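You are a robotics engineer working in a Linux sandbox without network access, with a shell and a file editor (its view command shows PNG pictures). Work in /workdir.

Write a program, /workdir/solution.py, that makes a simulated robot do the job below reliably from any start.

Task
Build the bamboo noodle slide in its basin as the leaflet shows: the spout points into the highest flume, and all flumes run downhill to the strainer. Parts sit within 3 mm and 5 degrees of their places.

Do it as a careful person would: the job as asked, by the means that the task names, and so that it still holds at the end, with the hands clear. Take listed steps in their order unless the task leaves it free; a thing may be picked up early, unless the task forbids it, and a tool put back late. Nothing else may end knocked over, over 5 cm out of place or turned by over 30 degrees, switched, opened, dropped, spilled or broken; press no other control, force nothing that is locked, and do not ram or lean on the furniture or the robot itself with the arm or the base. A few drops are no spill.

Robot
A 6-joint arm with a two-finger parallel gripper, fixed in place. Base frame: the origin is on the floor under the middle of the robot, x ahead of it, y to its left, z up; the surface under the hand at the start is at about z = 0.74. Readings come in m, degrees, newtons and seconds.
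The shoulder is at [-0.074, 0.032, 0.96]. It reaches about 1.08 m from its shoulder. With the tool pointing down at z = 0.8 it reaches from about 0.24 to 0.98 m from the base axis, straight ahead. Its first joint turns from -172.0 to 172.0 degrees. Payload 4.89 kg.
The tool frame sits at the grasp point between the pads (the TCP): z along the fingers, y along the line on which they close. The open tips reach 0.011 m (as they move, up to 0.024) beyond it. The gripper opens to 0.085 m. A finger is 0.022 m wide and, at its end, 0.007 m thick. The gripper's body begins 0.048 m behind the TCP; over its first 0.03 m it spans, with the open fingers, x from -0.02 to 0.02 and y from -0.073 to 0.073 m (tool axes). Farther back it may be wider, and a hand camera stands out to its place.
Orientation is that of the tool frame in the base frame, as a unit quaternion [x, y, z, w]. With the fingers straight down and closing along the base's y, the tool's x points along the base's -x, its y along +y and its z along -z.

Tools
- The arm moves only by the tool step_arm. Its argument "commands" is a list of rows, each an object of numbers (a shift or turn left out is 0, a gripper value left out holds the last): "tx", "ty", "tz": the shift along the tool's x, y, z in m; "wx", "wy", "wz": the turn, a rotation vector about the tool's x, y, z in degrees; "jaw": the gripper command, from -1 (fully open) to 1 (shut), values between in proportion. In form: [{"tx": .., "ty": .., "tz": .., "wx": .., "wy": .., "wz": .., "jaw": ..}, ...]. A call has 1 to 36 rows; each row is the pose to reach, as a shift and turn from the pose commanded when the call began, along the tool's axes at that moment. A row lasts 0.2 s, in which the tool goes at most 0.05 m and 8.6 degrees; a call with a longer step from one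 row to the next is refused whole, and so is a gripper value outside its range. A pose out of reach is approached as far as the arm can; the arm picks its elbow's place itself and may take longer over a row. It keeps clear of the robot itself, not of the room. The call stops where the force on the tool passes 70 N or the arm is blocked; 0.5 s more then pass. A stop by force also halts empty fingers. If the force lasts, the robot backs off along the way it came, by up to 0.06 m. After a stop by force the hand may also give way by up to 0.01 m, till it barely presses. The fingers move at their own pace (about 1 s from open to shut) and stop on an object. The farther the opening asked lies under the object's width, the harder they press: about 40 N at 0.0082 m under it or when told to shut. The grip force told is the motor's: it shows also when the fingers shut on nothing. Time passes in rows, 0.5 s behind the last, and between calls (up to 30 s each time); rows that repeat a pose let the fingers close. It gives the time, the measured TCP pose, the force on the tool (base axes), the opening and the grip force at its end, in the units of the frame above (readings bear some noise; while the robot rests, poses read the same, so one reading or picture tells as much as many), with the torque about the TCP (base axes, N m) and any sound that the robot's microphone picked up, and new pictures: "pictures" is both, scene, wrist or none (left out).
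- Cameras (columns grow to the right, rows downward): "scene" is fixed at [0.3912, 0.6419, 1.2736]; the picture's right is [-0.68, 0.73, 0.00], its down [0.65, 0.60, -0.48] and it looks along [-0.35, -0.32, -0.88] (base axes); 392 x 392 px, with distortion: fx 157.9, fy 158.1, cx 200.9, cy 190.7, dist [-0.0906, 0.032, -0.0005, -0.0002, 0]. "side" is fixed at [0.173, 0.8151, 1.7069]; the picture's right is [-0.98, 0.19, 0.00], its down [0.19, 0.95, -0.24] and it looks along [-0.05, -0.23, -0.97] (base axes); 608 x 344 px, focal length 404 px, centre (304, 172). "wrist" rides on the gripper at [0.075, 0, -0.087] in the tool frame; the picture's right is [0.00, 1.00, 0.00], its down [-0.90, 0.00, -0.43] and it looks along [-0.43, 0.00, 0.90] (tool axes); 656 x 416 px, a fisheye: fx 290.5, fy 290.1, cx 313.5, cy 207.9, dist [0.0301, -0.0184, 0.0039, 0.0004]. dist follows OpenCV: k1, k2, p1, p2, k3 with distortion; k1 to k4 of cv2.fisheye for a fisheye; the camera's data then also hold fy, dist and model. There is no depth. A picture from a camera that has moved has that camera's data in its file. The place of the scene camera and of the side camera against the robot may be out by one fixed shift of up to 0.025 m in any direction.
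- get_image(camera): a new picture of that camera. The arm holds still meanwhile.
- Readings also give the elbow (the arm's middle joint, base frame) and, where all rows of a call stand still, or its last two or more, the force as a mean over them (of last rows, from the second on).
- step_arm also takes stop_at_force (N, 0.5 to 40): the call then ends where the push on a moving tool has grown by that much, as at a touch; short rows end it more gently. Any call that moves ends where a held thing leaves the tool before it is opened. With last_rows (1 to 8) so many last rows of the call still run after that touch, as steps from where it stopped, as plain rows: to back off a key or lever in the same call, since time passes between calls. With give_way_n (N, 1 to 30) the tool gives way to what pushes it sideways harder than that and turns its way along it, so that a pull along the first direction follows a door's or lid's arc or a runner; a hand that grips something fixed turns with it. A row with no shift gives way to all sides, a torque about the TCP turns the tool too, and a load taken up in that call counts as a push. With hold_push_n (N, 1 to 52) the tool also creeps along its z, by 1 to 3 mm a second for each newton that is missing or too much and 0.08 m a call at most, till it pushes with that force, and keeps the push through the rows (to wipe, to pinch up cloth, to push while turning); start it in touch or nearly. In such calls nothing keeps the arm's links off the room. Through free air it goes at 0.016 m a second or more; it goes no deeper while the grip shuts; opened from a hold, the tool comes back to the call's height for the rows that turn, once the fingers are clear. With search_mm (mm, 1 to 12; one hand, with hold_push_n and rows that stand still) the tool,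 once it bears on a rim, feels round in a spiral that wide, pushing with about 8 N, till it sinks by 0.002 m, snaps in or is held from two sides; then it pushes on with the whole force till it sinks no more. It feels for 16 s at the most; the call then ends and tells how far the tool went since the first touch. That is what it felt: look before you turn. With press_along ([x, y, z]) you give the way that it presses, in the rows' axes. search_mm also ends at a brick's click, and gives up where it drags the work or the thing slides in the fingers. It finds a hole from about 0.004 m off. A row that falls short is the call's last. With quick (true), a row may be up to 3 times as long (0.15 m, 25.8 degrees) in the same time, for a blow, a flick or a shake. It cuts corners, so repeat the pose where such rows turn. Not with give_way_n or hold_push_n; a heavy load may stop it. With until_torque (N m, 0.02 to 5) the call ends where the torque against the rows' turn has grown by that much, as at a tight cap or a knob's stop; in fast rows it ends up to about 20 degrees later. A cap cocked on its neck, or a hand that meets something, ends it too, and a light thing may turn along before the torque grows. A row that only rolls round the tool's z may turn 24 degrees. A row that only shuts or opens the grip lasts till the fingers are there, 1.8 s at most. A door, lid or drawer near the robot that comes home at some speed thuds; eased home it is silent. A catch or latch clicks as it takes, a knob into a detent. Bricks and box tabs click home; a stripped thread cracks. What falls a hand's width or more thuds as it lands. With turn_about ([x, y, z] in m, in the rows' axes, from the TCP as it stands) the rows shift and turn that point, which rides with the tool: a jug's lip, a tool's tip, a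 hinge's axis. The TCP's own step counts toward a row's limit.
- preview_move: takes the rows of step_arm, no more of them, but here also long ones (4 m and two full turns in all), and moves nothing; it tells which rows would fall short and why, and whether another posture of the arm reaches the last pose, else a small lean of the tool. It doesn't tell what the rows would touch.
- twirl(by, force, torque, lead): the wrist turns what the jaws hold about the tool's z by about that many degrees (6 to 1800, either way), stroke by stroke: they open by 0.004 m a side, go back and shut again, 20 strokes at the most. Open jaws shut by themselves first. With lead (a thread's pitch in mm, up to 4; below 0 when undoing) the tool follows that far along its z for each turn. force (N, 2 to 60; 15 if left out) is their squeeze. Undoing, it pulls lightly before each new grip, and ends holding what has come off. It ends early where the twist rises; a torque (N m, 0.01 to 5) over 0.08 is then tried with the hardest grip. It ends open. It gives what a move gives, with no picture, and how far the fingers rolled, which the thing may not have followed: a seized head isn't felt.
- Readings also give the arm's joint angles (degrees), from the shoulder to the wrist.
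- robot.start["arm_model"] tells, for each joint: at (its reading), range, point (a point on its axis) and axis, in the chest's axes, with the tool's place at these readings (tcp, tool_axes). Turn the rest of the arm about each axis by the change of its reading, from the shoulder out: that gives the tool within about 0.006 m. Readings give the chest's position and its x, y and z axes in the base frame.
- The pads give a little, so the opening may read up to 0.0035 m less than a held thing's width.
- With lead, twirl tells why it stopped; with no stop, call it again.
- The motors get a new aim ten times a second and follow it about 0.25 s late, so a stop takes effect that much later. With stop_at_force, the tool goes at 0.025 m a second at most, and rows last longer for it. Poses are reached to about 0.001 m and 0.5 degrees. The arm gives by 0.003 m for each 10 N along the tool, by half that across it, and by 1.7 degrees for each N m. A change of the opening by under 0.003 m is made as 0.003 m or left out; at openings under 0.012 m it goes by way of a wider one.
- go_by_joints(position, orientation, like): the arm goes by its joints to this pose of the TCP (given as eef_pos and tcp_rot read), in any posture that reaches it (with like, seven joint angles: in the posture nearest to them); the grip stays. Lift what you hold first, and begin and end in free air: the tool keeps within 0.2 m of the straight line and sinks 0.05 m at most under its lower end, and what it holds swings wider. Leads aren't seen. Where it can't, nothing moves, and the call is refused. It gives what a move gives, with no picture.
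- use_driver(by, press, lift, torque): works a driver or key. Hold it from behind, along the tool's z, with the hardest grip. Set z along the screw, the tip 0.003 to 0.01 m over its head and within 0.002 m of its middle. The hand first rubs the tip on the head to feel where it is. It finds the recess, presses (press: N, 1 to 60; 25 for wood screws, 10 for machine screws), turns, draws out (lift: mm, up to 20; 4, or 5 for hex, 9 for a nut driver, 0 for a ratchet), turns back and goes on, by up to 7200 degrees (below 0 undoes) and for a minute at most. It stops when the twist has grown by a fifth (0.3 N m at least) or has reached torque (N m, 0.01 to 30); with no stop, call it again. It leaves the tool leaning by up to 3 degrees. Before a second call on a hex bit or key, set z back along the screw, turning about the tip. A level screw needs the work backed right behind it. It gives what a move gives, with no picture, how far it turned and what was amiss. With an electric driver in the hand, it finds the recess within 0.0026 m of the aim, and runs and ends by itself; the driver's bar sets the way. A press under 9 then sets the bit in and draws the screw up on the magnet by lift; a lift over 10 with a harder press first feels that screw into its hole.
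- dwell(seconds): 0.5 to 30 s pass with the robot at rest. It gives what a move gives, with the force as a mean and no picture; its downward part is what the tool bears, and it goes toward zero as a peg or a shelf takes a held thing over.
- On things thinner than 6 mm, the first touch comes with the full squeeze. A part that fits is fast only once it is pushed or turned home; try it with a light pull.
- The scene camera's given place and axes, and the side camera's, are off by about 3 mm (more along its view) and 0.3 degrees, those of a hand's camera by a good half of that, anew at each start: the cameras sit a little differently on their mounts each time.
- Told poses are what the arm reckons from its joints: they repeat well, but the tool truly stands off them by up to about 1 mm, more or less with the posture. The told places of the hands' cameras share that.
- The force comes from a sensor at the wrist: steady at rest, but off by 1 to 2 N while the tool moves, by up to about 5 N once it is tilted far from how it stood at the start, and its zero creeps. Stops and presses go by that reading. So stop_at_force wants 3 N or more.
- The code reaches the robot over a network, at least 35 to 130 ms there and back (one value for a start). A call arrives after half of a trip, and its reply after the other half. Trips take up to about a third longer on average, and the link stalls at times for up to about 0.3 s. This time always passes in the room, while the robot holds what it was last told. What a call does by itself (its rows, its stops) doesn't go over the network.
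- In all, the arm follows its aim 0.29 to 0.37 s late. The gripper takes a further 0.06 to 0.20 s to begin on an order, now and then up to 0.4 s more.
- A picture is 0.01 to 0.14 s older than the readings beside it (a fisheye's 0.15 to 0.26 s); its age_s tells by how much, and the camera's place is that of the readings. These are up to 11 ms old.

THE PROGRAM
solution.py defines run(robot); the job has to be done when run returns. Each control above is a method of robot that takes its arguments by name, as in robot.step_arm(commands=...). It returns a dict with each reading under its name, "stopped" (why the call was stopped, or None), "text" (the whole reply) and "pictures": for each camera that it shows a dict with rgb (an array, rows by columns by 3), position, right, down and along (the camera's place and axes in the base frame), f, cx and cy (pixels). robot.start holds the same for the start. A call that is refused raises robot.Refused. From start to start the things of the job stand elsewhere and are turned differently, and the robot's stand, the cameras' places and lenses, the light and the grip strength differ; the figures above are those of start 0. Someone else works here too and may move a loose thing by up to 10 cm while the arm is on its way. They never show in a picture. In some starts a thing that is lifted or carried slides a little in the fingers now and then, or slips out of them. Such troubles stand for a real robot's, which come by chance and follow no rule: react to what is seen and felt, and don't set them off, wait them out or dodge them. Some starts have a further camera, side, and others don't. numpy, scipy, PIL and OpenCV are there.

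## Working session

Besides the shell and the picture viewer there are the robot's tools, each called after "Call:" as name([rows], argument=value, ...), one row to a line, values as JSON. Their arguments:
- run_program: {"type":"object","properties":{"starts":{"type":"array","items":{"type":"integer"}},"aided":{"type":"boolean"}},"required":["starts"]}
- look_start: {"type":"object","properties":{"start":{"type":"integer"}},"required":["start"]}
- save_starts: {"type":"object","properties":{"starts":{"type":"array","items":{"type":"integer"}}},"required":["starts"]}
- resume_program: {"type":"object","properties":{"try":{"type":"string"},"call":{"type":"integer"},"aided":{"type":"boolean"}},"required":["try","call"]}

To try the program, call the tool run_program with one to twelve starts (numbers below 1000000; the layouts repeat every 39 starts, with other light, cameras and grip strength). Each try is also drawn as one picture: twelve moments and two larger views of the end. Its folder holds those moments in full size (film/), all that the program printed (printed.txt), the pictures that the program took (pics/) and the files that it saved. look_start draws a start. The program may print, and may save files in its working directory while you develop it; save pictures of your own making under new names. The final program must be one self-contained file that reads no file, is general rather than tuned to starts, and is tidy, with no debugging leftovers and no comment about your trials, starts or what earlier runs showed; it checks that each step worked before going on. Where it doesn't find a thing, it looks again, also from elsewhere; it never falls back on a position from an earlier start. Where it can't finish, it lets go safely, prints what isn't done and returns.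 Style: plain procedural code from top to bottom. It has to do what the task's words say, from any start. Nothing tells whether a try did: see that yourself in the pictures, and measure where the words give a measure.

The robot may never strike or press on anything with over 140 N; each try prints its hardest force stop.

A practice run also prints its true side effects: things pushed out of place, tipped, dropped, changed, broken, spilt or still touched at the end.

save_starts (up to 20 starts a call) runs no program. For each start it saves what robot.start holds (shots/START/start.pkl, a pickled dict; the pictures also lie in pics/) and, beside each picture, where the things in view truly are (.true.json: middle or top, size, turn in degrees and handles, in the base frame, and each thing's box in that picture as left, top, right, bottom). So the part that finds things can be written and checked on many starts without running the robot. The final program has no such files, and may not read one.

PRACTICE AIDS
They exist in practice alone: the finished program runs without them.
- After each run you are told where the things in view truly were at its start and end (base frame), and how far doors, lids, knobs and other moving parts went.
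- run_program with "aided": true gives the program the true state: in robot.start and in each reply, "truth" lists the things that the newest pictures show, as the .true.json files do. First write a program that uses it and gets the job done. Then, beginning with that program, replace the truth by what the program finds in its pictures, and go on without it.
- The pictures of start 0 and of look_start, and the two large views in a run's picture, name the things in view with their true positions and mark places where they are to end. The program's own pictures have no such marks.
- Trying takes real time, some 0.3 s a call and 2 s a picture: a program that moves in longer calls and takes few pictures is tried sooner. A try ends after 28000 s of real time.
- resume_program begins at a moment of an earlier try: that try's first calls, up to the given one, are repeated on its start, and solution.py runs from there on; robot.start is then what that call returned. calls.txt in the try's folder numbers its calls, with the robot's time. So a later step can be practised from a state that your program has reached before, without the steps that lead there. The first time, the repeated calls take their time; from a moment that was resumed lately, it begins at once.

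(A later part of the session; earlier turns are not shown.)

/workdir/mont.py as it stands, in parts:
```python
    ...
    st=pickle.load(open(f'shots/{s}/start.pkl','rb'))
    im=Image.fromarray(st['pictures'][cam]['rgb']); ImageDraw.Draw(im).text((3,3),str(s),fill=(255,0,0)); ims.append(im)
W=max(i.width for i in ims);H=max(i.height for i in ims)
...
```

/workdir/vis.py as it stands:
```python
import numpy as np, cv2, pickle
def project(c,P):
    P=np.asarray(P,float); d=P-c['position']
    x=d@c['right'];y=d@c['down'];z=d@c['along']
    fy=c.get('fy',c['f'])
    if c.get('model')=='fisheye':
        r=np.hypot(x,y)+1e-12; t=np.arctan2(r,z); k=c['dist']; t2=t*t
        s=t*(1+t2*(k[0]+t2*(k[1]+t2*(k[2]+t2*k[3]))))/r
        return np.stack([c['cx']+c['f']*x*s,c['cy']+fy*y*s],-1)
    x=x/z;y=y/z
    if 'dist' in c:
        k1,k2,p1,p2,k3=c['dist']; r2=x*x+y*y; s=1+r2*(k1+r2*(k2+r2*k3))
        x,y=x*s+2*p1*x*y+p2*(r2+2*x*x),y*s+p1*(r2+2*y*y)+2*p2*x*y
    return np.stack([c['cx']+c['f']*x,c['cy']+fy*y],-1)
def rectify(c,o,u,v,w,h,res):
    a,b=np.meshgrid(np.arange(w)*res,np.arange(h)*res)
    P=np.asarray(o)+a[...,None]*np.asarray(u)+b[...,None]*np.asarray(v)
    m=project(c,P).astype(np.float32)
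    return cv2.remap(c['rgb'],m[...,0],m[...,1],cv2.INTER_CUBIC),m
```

View /workdir/v/a.png

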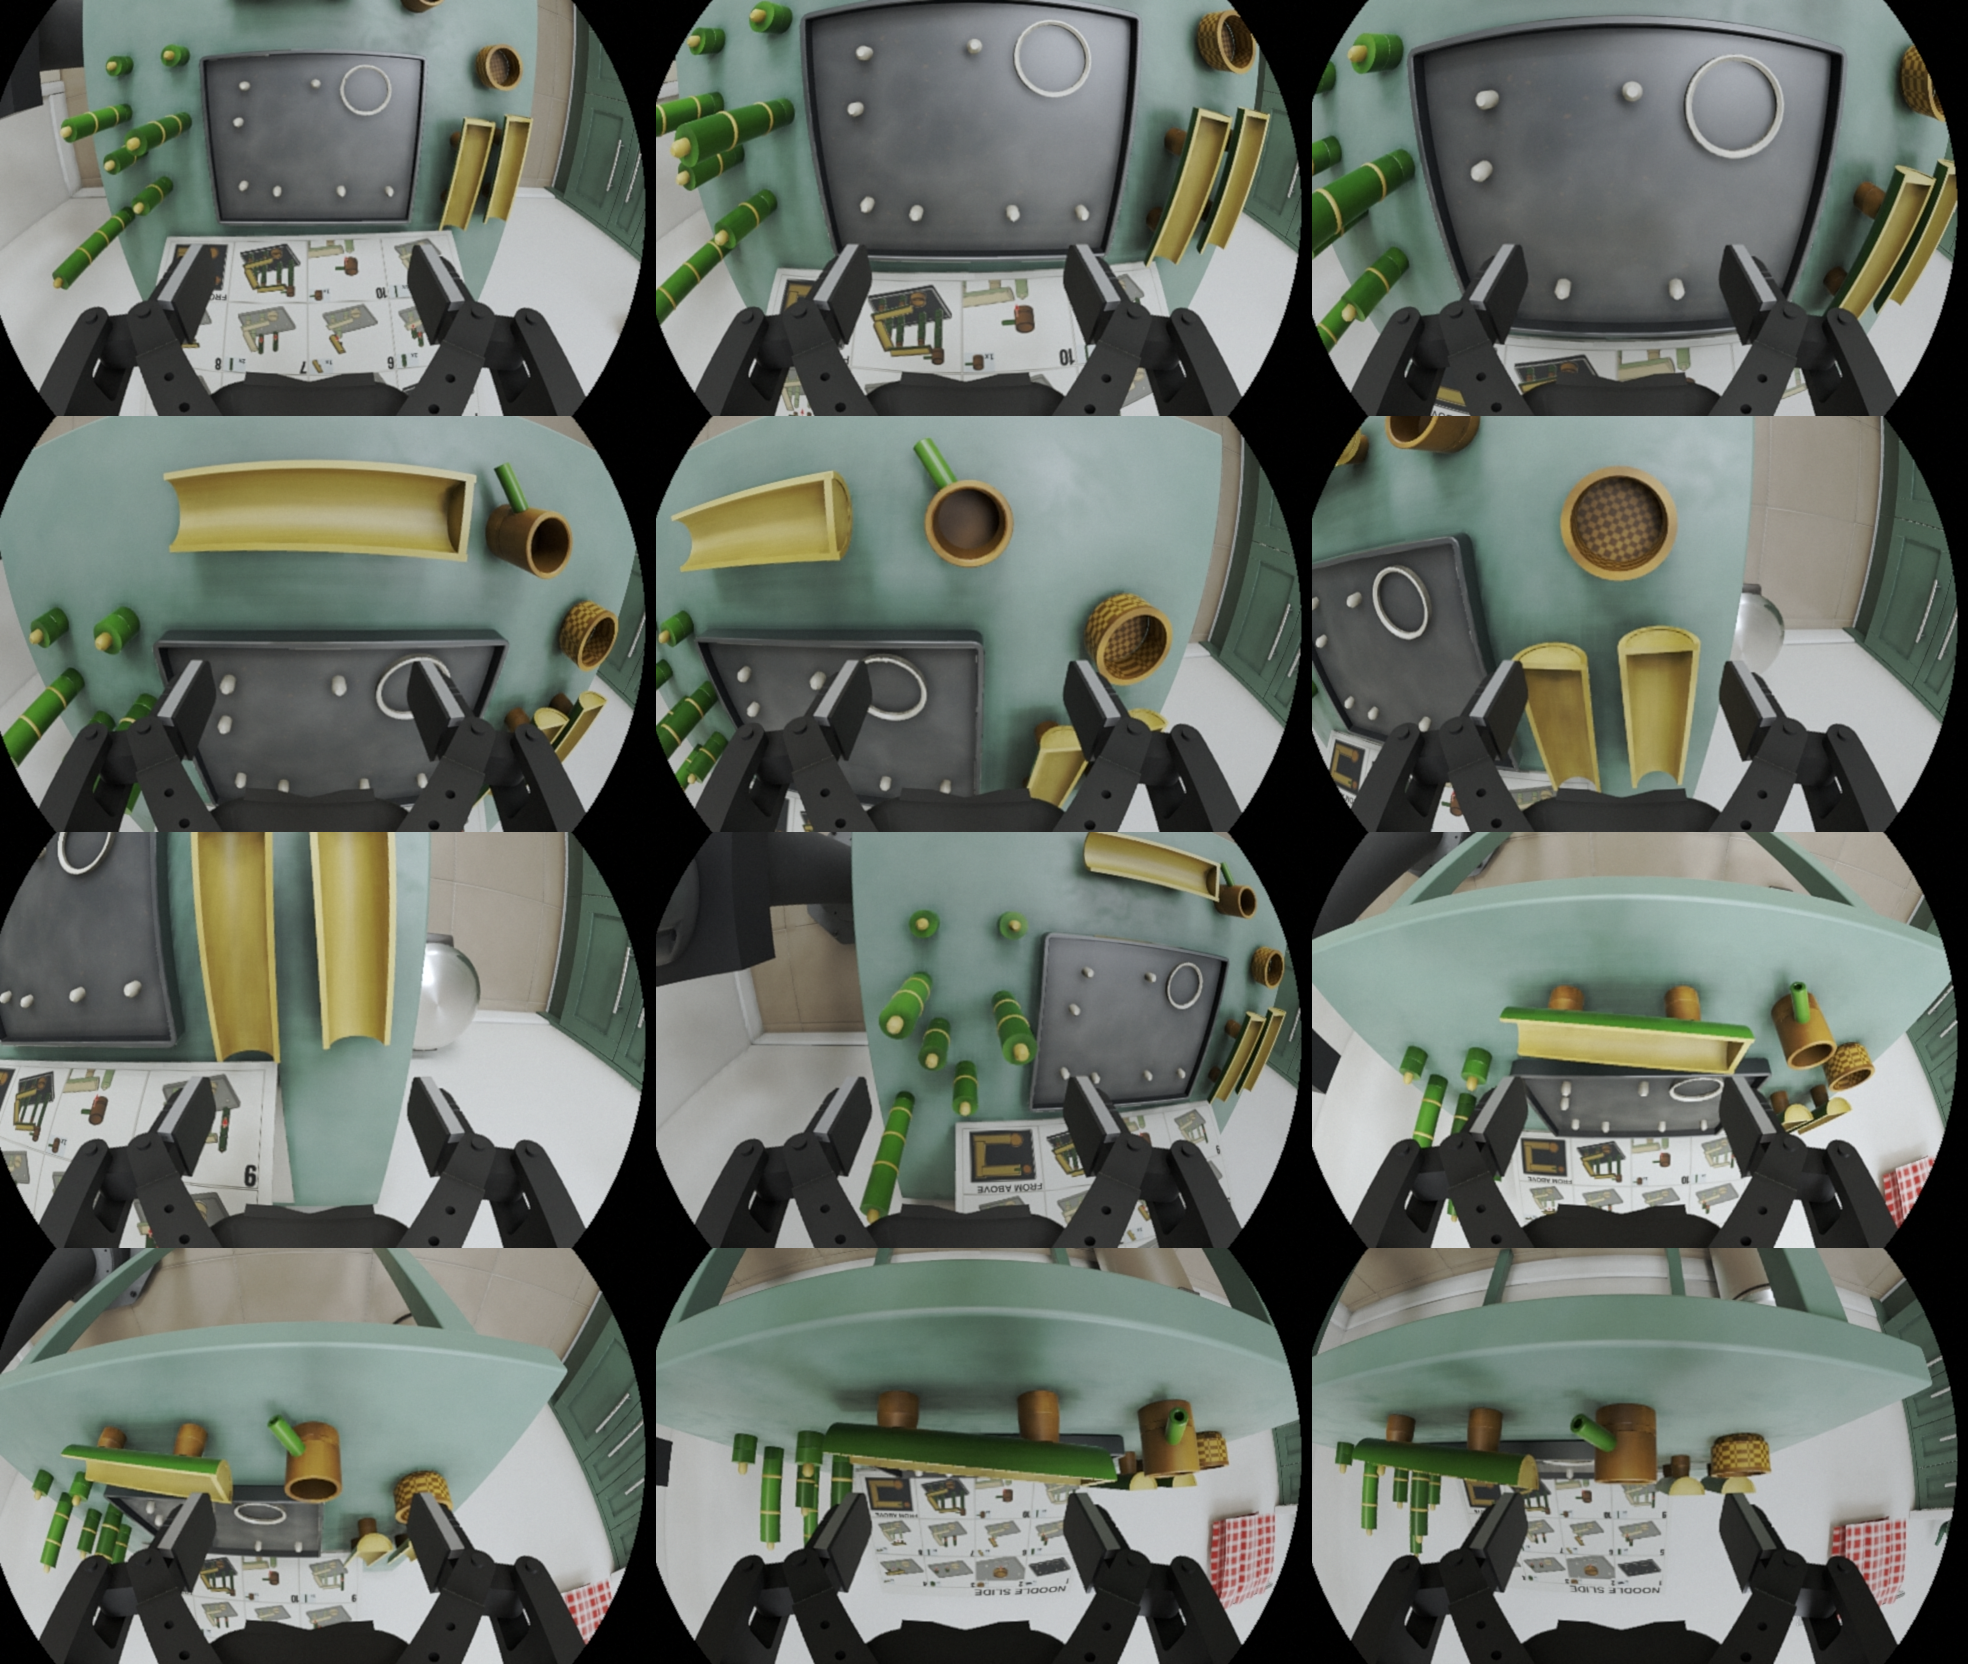

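View /workdir/v/b.png

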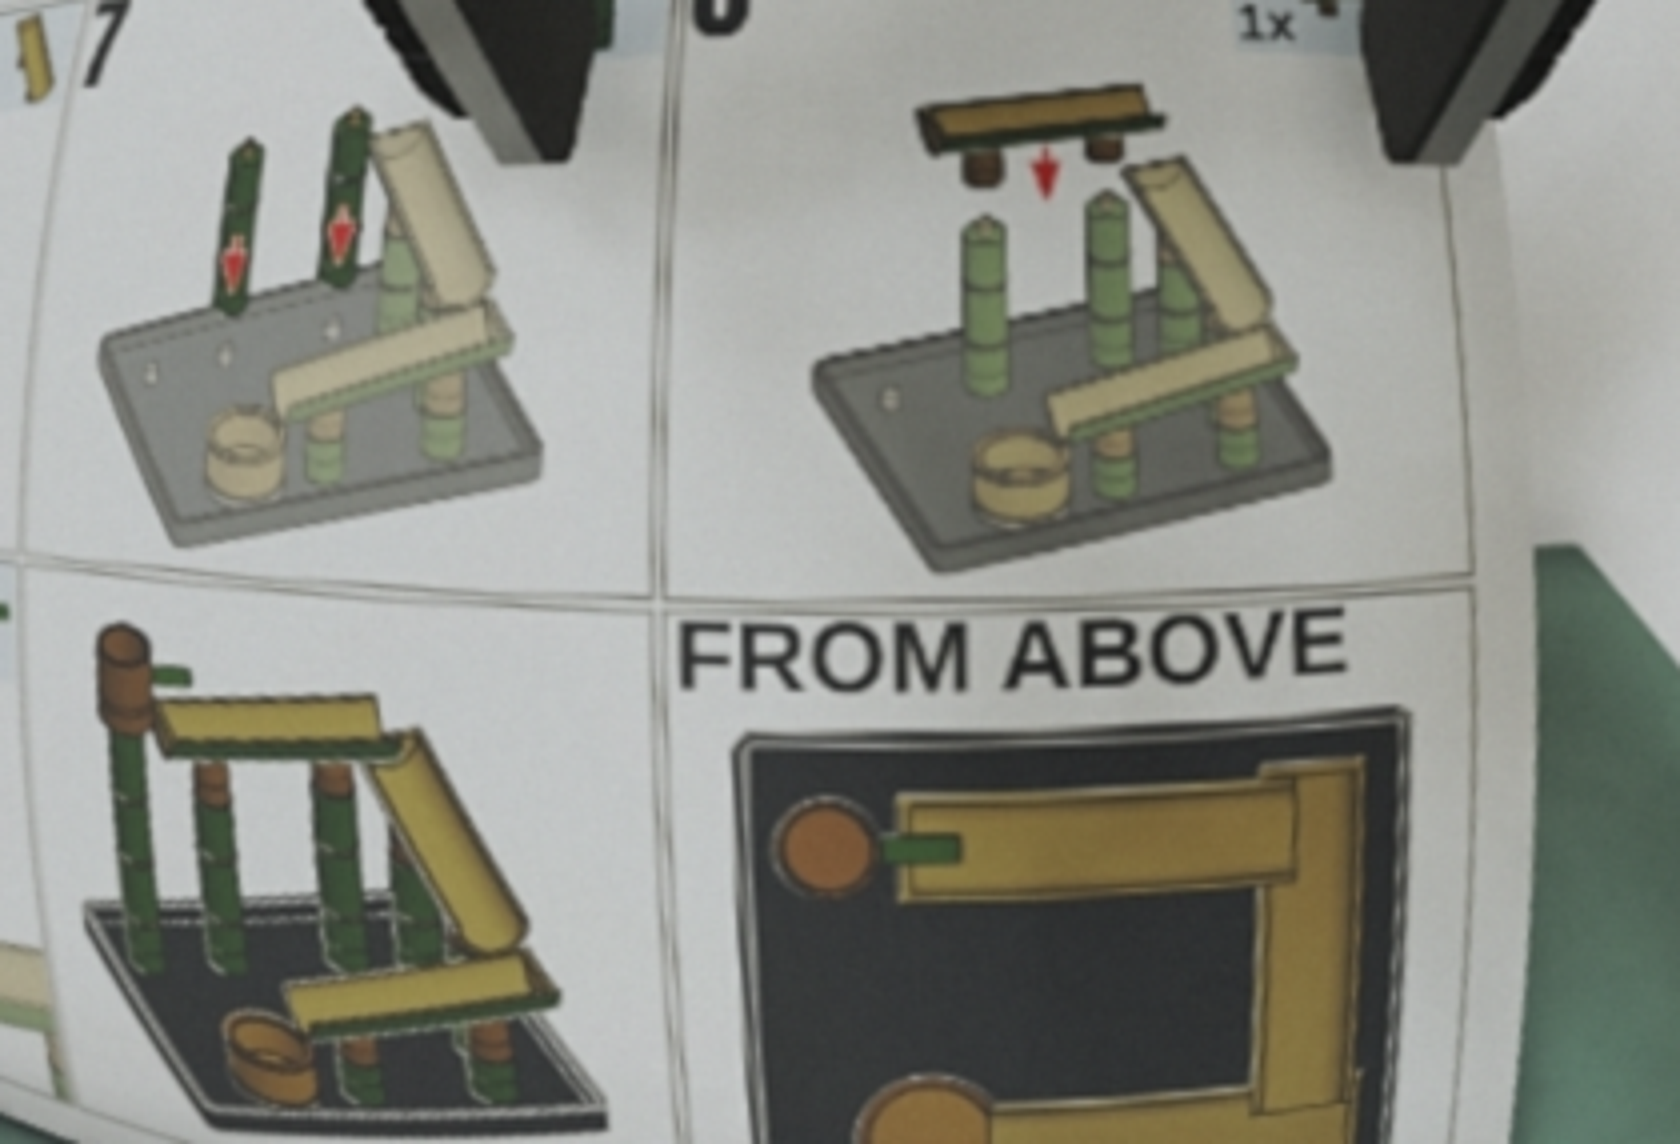

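```bash
cd /workdir; python3 - <<'E'
import pickle,numpy as np,cv2
from PIL import Image
from vis import *
L=pickle.load(open('runs/004_start0/log.pkl','rb'))
P=[o['pictures']['wrist'] for o in L if o.get('pictures')]
def grid(im,o1,o2,res,s1=1,s2=1,step=0.01):
    im=im.copy();h,w=im.shape[:2]
    for k in range(-200,200):
        x=int(round((k*step-o1)*s1/res)); y=int(round((k*step-o2)*s2/res))
        if 0<=x<w: im[:,x]=(im[:,x]*0.6+np.array([255,0,255])*0.4); cv2.putText(im,str(int(round(k*step*1000))),(x+2,12),0,0.35,(255,0,0))
        if 0<=y<h: im[y]=(im[y]*0.6+np.array([255,0,255])*0.4); cv2.putText(im,str(int(round(k*step*1000))),(2,y-2),0,0.35,(255,0,0))
    return im
res=0.00015
ims=[]
for i,x in((23,0.063),(23,0.042),(21,0.063)):
    im,_=rectify(P[i],[x,0.45,0.805],[0,1,0],[0,0,-1],1800,500,res)
    ims.append(grid(im,0.45,0.805,res,1,-1))
Image.fromarray(np.vstack(ims)).save('v/a.png')
print(P[23]['position'],P[24]['position'])
E
```

```text
[-0.0948  0.5443  0.798 ] [-0.1151  0.6791  0.7977]
```

View /workdir/v/a.png

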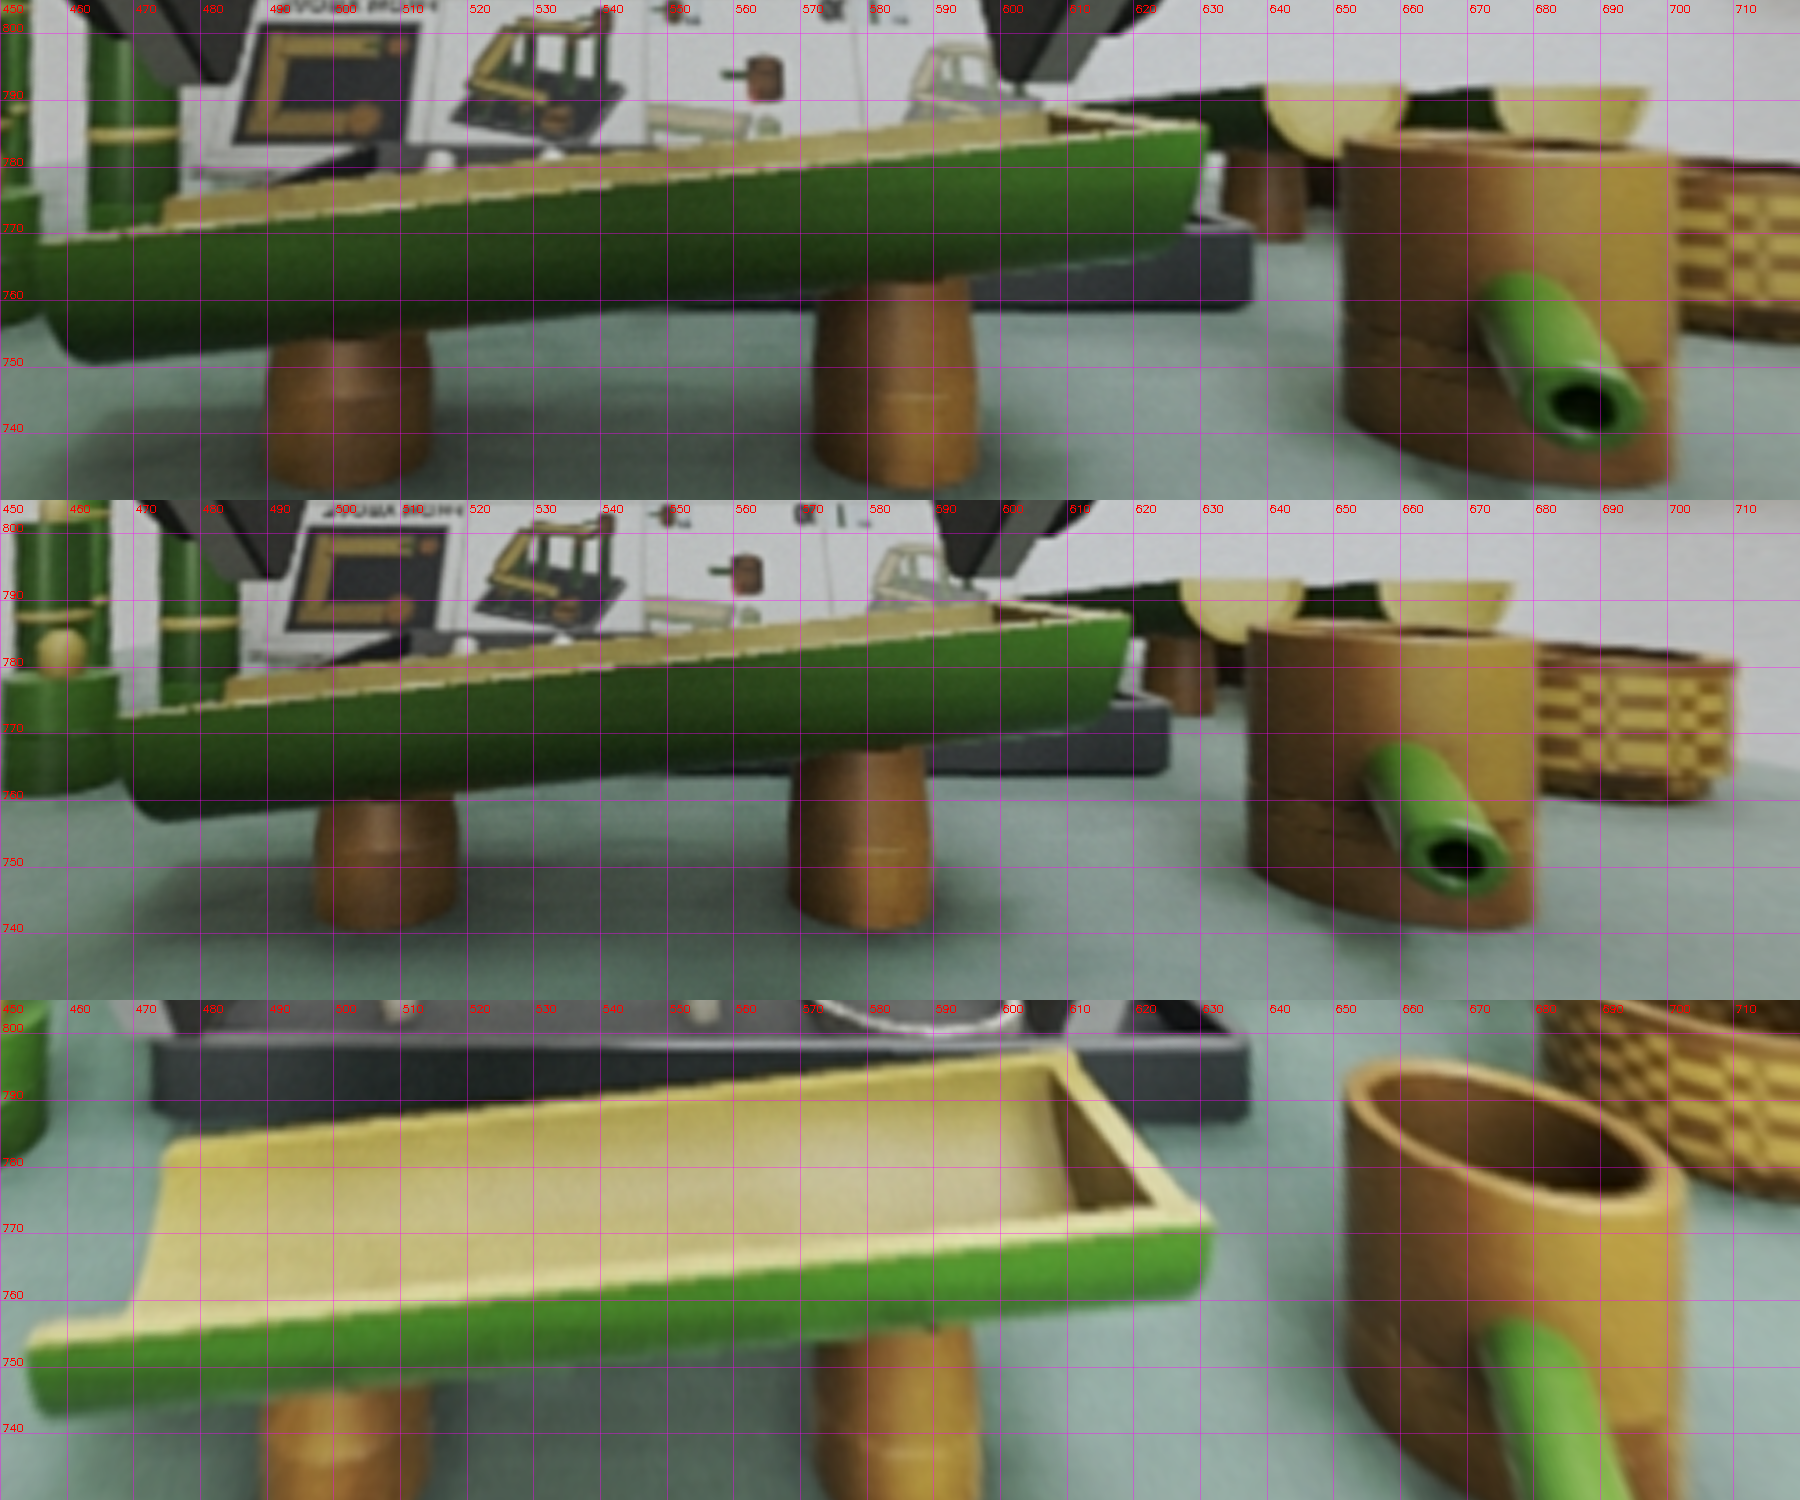

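```bash
cd /workdir; cat >> vis.py <<'E'
def grid(im,o1,o2,res,s1=1,s2=1,step=0.01):
    im=im.copy();h,w=im.shape[:2]
    for k in range(-300,300):
        x=int(round((k*step-o1)*s1/res)); y=int(round((k*step-o2)*s2/res))
        if 0<=x<w: im[:,x]=(im[:,x]*0.7+np.array([255,0,255])*0.3); cv2.putText(im,str(int(round(k*step*1000))),(x+2,12),0,0.35,(255,0,0))
        if 0<=y<h: im[y]=(im[y]*0.7+np.array([255,0,255])*0.3); cv2.putText(im,str(int(round(k*step*1000))),(2,y-2),0,0.35,(255,0,0))
    return im
E
python3 - <<'E'
import pickle,numpy as np,cv2
from PIL import Image
from vis import *
L=pickle.load(open('runs/004_start0/log.pkl','rb'))
P=[o['pictures']['wrist'] for o in L if o.get('pictures')]
res=0.0002
im,_=rectify(P[14],[0.13,0.42,0.748],[0,1,0],[1,0,0],1450,1200,res)
Image.fromarray(grid(im,0.42,0.13,res)).save('v/a.png')
a=Image.fromarray(P[16]['rgb'][170:330,0:240]).resize((960,640),Image.BICUBIC)
b=Image.fromarray(P[16]['rgb'][200:360,200:440]).resize((960,640),Image.BICUBIC)
c=Image.fromarray(P[24]['rgb'][::-1,::-1][90:250,416:656]).resize((960,640),Image.BICUBIC)
d=Image.fromarray(P[15]['rgb'][0:160,0:240]).resize((960,640),Image.BICUBIC)
Image.fromarray(np.vstack([np.hstack([a,b]),np.hstack([c,d])])).save('v/b.png')
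E
```

```text
(no output)
```

View /workdir/v/a.png

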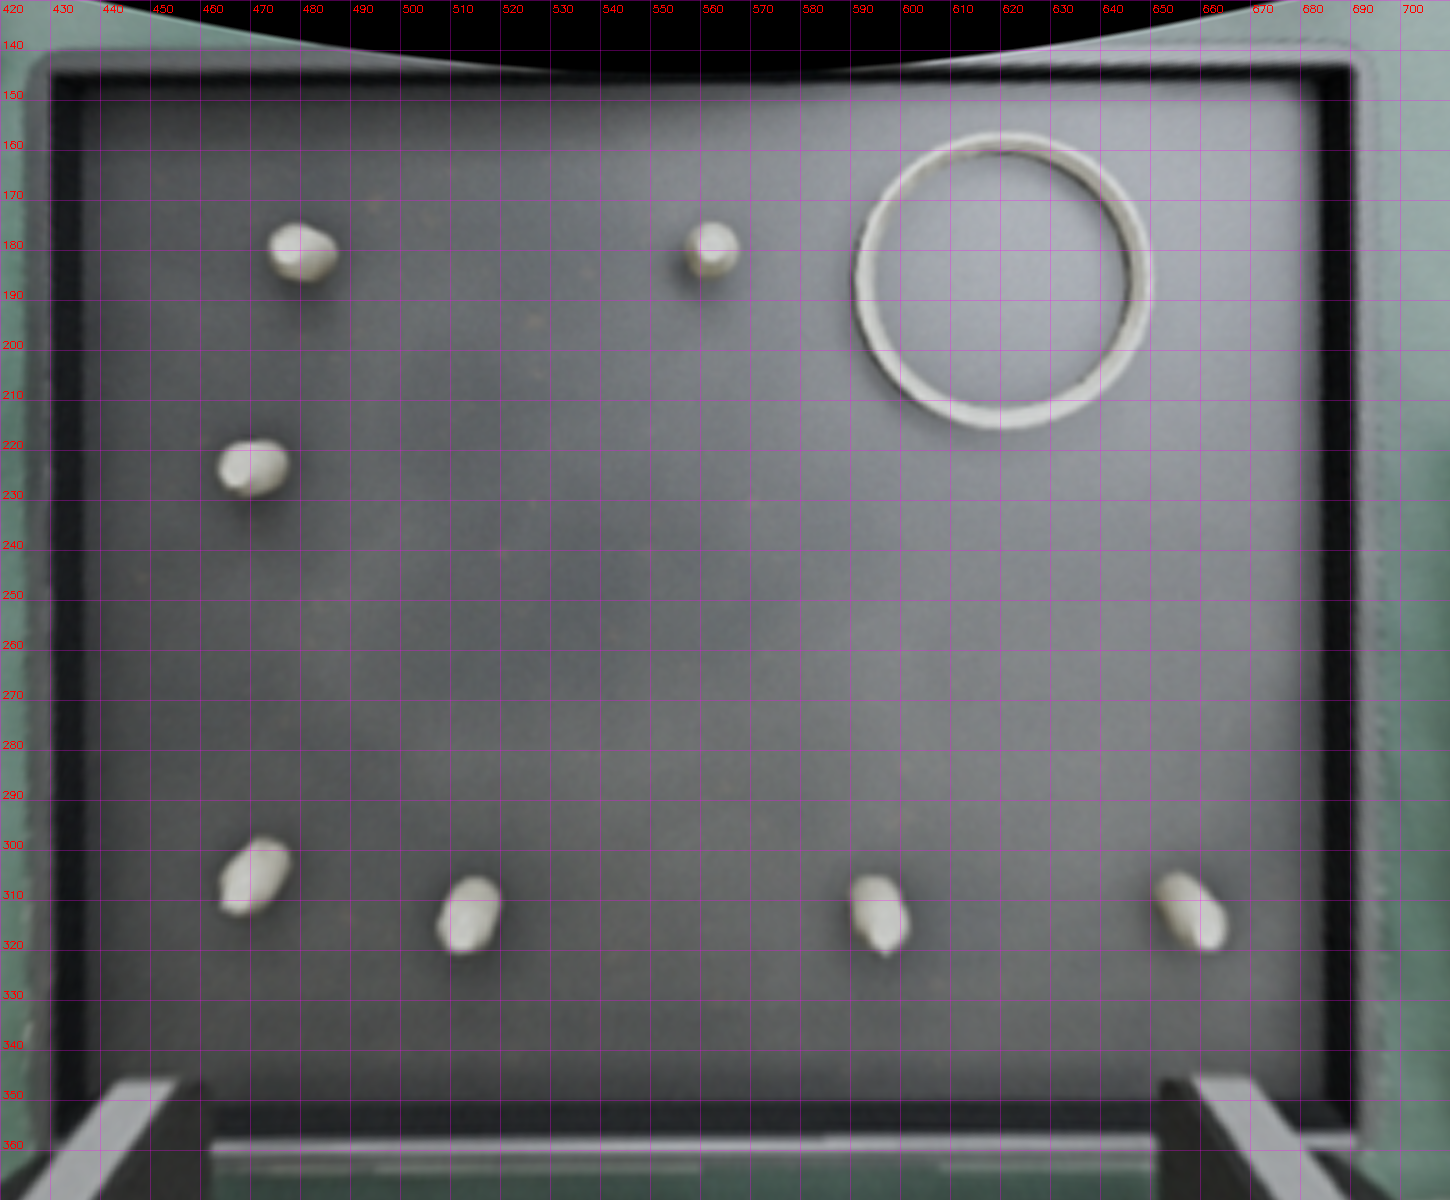

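View /workdir/v/b.png

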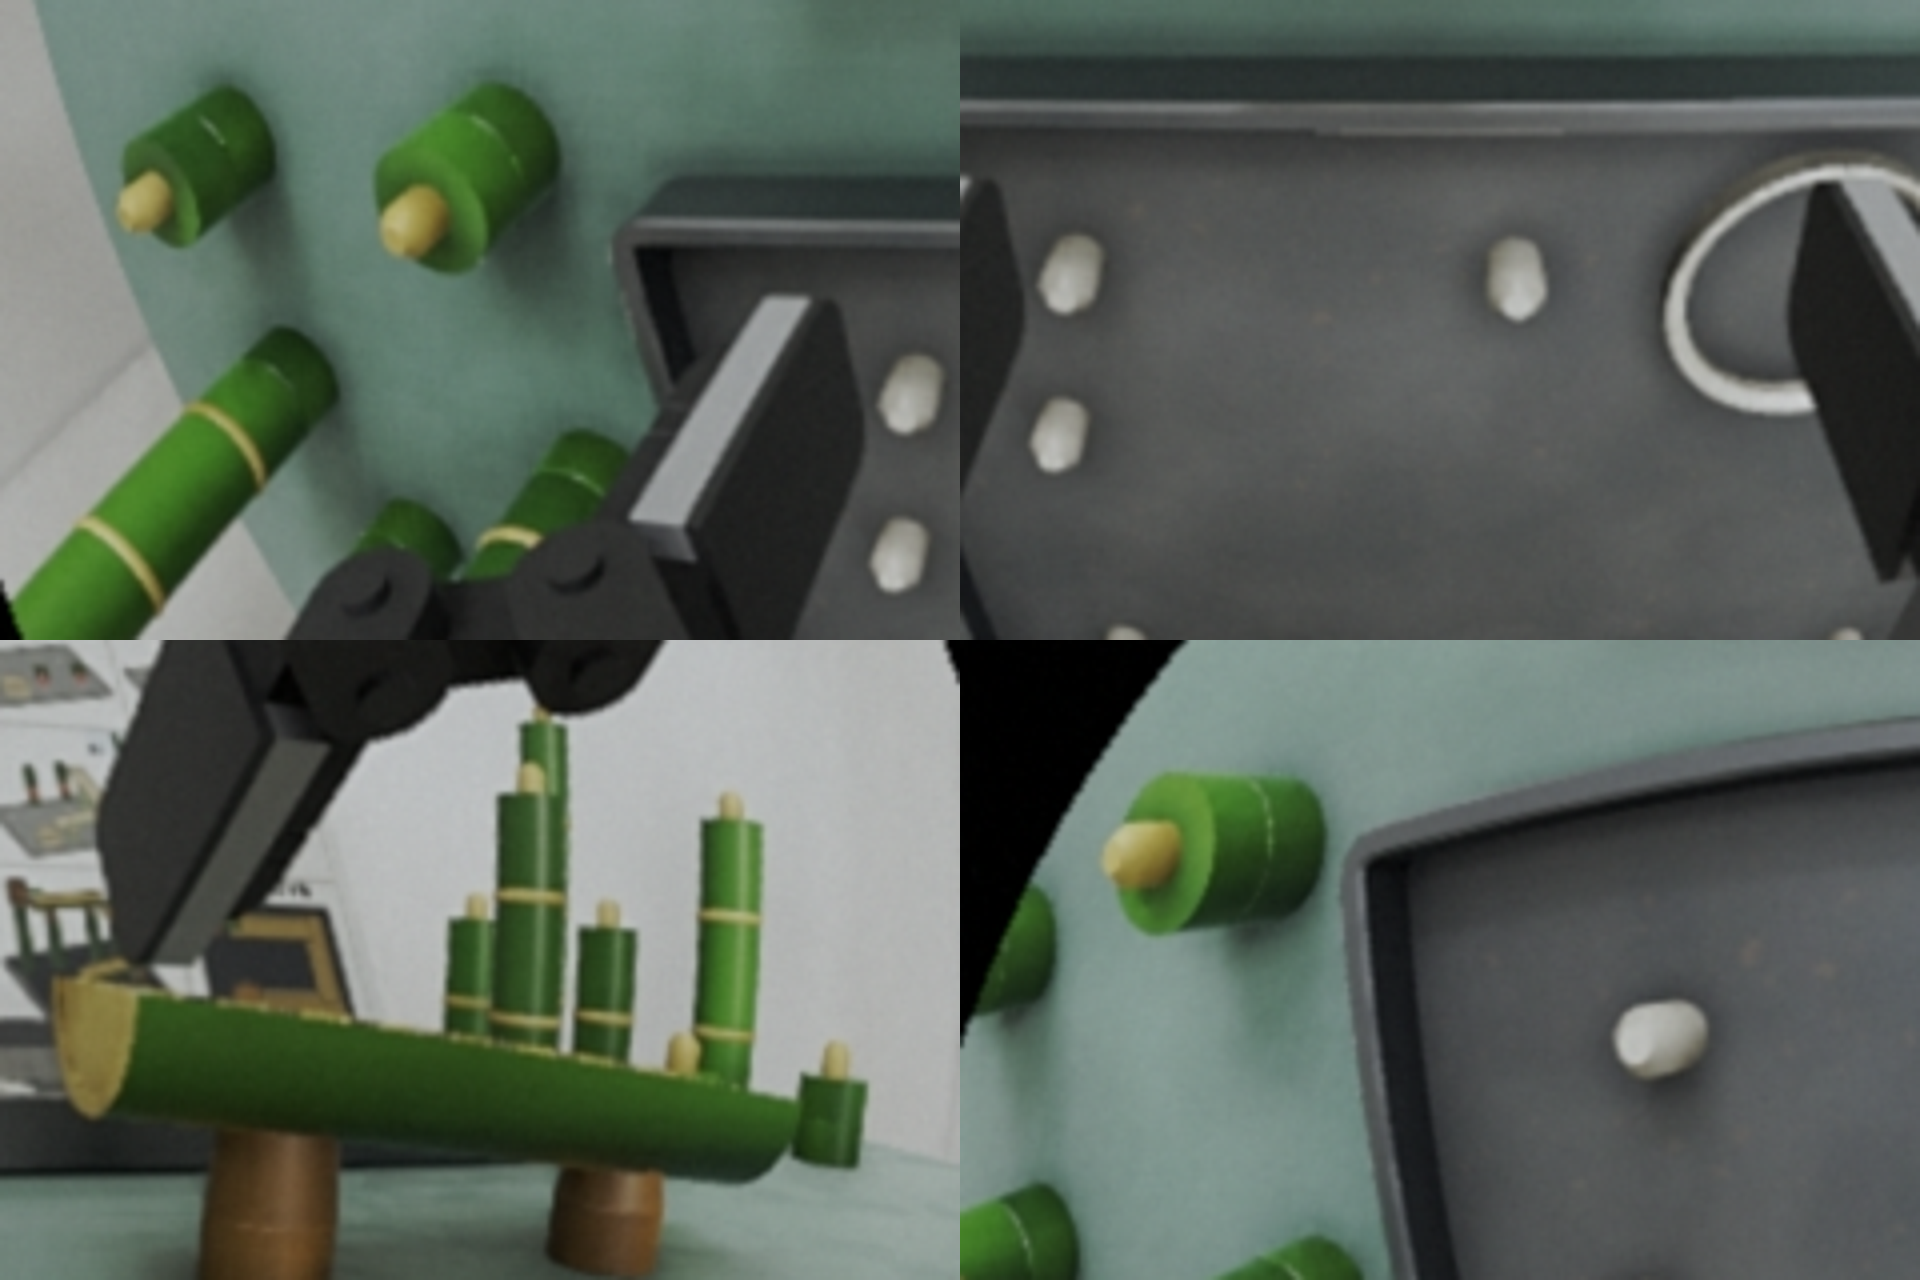

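```bash
cd /workdir; python3 - <<'E'
import pickle,numpy as np,cv2
from PIL import Image
from vis import *
from scipy.spatial.transform import Rotation as Rot
C=[]
for s in range(39):
    st=pickle.load(open(f'shots/{s}/start.pkl','rb'))
    p=np.array(st['eef_pos']);R=Rot.from_quat(st['tcp_rot']).as_matrix()
    w=st['pictures']['wrist']
    print(s,w['rgb'].shape,w['f'],w['cx'],w['cy'],w.get('model'),np.round(R.T@(w['position']-p),4),np.round(R.T@w['along'],3),w['age_s'],st['pictures']['scene']['rgb'].shape,st['pictures']['scene']['f'])
    for n in('scene','side'):
        c=st['pictures'][n]
        d=R.T@(c['position']-(p+np.array([0,0,0.1]))); L=np.linalg.norm(d)
        uv=project(c,[p,p+[0,0,0.2]]);h,w_=c['rgb'].shape[:2]
        if (uv>0).all() and (uv[:,0]<w_).all() and (uv[:,1]<h).all():
            C.append((s,n,c['f']/L,d/L,c,p,R))
A=sorted(C,key=lambda e:-e[2]*abs(e[3][1])**6)[:3]
B=sorted(C,key=lambda e:-e[2]*abs(e[3][0])**6)[:3]
res=0.0005;rows=[]
for S,ax in((A,0),(B,1)):
    r=[]
    for s,n,sc,d,c,p,R in S:
        print(s,n,sc,d)
        im,_=rectify(c,p-0.15*R[:,ax]-0.3*R[:,2],R[:,ax],R[:,2],600,680,res)
        r.append(grid(im,-0.15,-0.3,res,step=0.02))
    rows.append(np.hstack(r))
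Image.fromarray(np.vstack(rows)).save('v/a.png')
E
```

```text
0 (416, 656, 3) 290.5 313.5 207.9 fisheye [ 0.076  -0.0007 -0.0866] [-0.43  -0.001  0.903] 0.225 (392, 392, 3) 157.9
1 (416, 656, 3) 290.5 313.5 207.9 fisheye [ 0.076  -0.0004 -0.0866] [-0.431  0.002  0.902] 0.232 (392, 392, 3) 177.3
2 (416, 656, 3) 290.5 313.5 207.9 fisheye [ 0.0757 -0.0008 -0.0861] [-0.43  -0.001  0.903] 0.175 (392, 392, 3) 183.3
3 (416, 656, 3) 290.5 313.5 207.9 fisheye [ 0.0744  0.0001 -0.0863] [-0.431  0.002  0.902] 0.21 (392, 392, 3) 171.4
4 (416, 656, 3) 290.5 313.5 207.9 fisheye [ 0.0758  0.0003 -0.0865] [-0.43  -0.002  0.903] 0.176 (392, 392, 3) 152.2
5 (416, 656, 3) 290.5 313.5 207.9 fisheye [ 0.0758 -0.0004 -0.0862] [-0.431  0.001  0.902] 0.164 (392, 392, 3) 172.0
6 (416, 656, 3) 290.5 313.5 207.9 fisheye [ 0.0761  0.0002 -0.086 ] [-0.43  -0.     0.903] 0.165 (392, 392, 3) 181.4
7 (416, 656, 3) 290.5 313.5 207.9 fisheye [ 0.0749  0.0006 -0.0866] [-0.431  0.001  0.903] 0.237 (392, 392, 3) 192.3
8 (416, 656, 3) 290.5 313.5 207.9 fisheye [ 0.0745  0.0004 -0.0865] [-0.431  0.     0.902] 0.198 (392, 392, 3) 154.8
9 (416, 656, 3) 290.5 313.5 207.9 fisheye [ 0.0749  0.0003 -0.0868] [-0.432  0.     0.902] 0.209 (392, 392, 3) 193.4
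10 (416, 656, 3) 290.5 313.5 207.9 fisheye [ 0.0755  0.0002 -0.0864] [-0.429 -0.     0.903] 0.206 (392, 392, 3) 172.8
11 (416, 656, 3) 290.5 313.5 207.9 fisheye [ 0.0743 -0.0001 -0.0864] [-0.43  -0.001  0.903] 0.192 (392, 392, 3) 186.0
12 (416, 656, 3) 290.5 313.5 207.9 fisheye [ 0.075   0.0006 -0.0868] [-0.429  0.001  0.903] 0.213 (392, 392, 3) 164.1
13 (416, 656, 3) 290.5 313.5 207.9 fisheye [ 0.0755 -0.0008 -0.0862] [-0.431  0.     0.902] 0.16 (392, 392, 3) 168.4
14 (416, 656, 3) 290.5 313.5 207.9 fisheye [ 0.0758  0.0006 -0.0867] [-0.43  -0.     0.903] 0.189 (392, 392, 3) 191.4
15 (416, 656, 3) 290.5 313.5 207.9 fisheye [ 0.0757 -0.0001 -0.0861] [-0.43  -0.     0.903] 0.199 (392, 392, 3) 224.0
16 (416, 656, 3) 290.5 313.5 207.9 fisheye [ 0.0746 -0.0008 -0.0863] [-0.428  0.001  0.904] 0.22 (392, 392, 3) 217.6
17 (416, 656, 3) 290.5 313.5 207.9 fisheye [ 0.0758 -0.0001 -0.0858] [-0.43  -0.001  0.903] 0.181 (392, 392, 3) 153.9
18 (416, 656, 3) 290.5 313.5 207.9 fisheye [ 0.076   0.0002 -0.0862] [-0.429  0.     0.903] 0.225 (392, 392, 3) 157.9
19 (416, 656, 3) 290.5 313.5 207.9 fisheye [ 0.0758 -0.     -0.0866] [-0.432 -0.001  0.902] 0.237 (392, 392, 3) 181.6
20 (416, 656, 3) 290.5 313.5 207.9 fisheye [ 0.0745 -0.0002 -0.0865] [-0.431  0.002  0.903] 0.236 (392, 392, 3) 163.0
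21 (416, 656, 3) 290.5 313.5 207.9 fisheye [ 0.075  -0.0007 -0.0867] [-0.429  0.     0.903] 0.208 (392, 392, 3) 152.7
22 (416, 656, 3) 290.5 313.5 207.9 fisheye [ 0.0744 -0.0001 -0.0863] [-0.431 -0.001  0.903] 0.235 (392, 392, 3) 207.2
23 (416, 656, 3) 290.5 313.5 207.9 fisheye [ 0.0752 -0.0007 -0.0864] [-0.43   0.001  0.903] 0.188 (392, 392, 3) 175.9
24 (416, 656, 3) 290.5 313.5 207.9 fisheye [ 0.0752 -0.0004 -0.0865] [-0.429  0.001  0.903] 0.178 (392, 392, 3) 207.9
25 (416, 656, 3) 290.5 313.5 207.9 fisheye [ 0.0759  0.     -0.0863] [-0.431  0.001  0.902] 0.185 (392, 392, 3) 189.4
26 (416, 656, 3) 290.5 313.5 207.9 fisheye [ 0.0746  0.0007 -0.0866] [-0.43  -0.001  0.903] 0.23 (392, 392, 3) 172.2
27 (416, 656, 3) 290.5 313.5 207.9 fisheye [ 0.0758 -0.0001 -0.0867] [-0.429  0.002  0.903] 0.212 (392, 392, 3) 157.1
28 (416, 656, 3) 290.5 313.5 207.9 fisheye [ 0.0748 -0.0008 -0.0864] [-0.43  -0.001  0.903] 0.172 (392, 392, 3) 225.5
29 (416, 656, 3) 290.5 313.5 207.9 fisheye [ 0.0748  0.001  -0.0864] [-0.43  -0.001  0.903] 0.206 (392, 392, 3) 178.7
30 (416, 656, 3) 290.5 313.5 207.9 fisheye [ 0.0745 -0.0007 -0.0864] [-0.43   0.002  0.903] 0.191 (392, 392, 3) 212.6
31 (416, 656, 3) 290.5 313.5 207.9 fisheye [ 0.0756 -0.0005 -0.0865] [-0.43  -0.001  0.903] 0.234 (392, 392, 3) 179.6
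32 (416, 656, 3) 290.5 313.5 207.9 fisheye [ 0.0752 -0.0007 -0.0861] [-0.43   0.002  0.903] 0.245 (392, 392, 3) 152.0
33 (416, 656, 3) 290.5 313.5 207.9 fisheye [ 0.0745 -0.0008 -0.0861] [-0.43  -0.     0.903] 0.172 (392, 392, 3) 153.1
34 (416, 656, 3) 290.5 313.5 207.9 fisheye [ 0.0757 -0.0002 -0.0864] [-0.43   0.001  0.903] 0.175 (392, 392, 3) 151.9
35 (416, 656, 3) 290.5 313.5 207.9 fisheye [ 0.0759  0.0007 -0.0864] [-0.431 -0.001  0.902] 0.204 (392, 392, 3) 163.8
36 (416, 656, 3) 290.5 313.5 207.9 fisheye [ 0.0754 -0.0006 -0.0863] [-0.431 -0.     0.902] 0.224 (392, 392, 3) 165.3
37 (416, 656, 3) 290.5 313.5 207.9 fisheye [ 0.0743  0.0005 -0.0862] [-0.431 -0.     0.903] 0.217 (392, 392, 3) 152.7
38 (416, 656, 3) 290.5 313.5 207.9 fisheye [ 0.0746  0.0006 -0.0863] [-0.431 -0.001  0.902] 0.233 (392, 392, 3) 152.7
18 side 628.1438552782085 [ 0.12989825  0.86938347 -0.47675867]
26 scene 317.8346924447114 [ 0.28110467  0.91142144 -0.30048483]
10 side 356.34440688745804 [ 0.35121715  0.84810874 -0.39668386]
1 scene 527.1714706873074 [-0.93838306  0.15609984 -0.30833436]
35 scene 385.7471073524211 [-0.9574794   0.03586902 -0.2862632 ]
25 scene 686.552045033394 [-0.8493091  -0.15514481 -0.50458313]
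```

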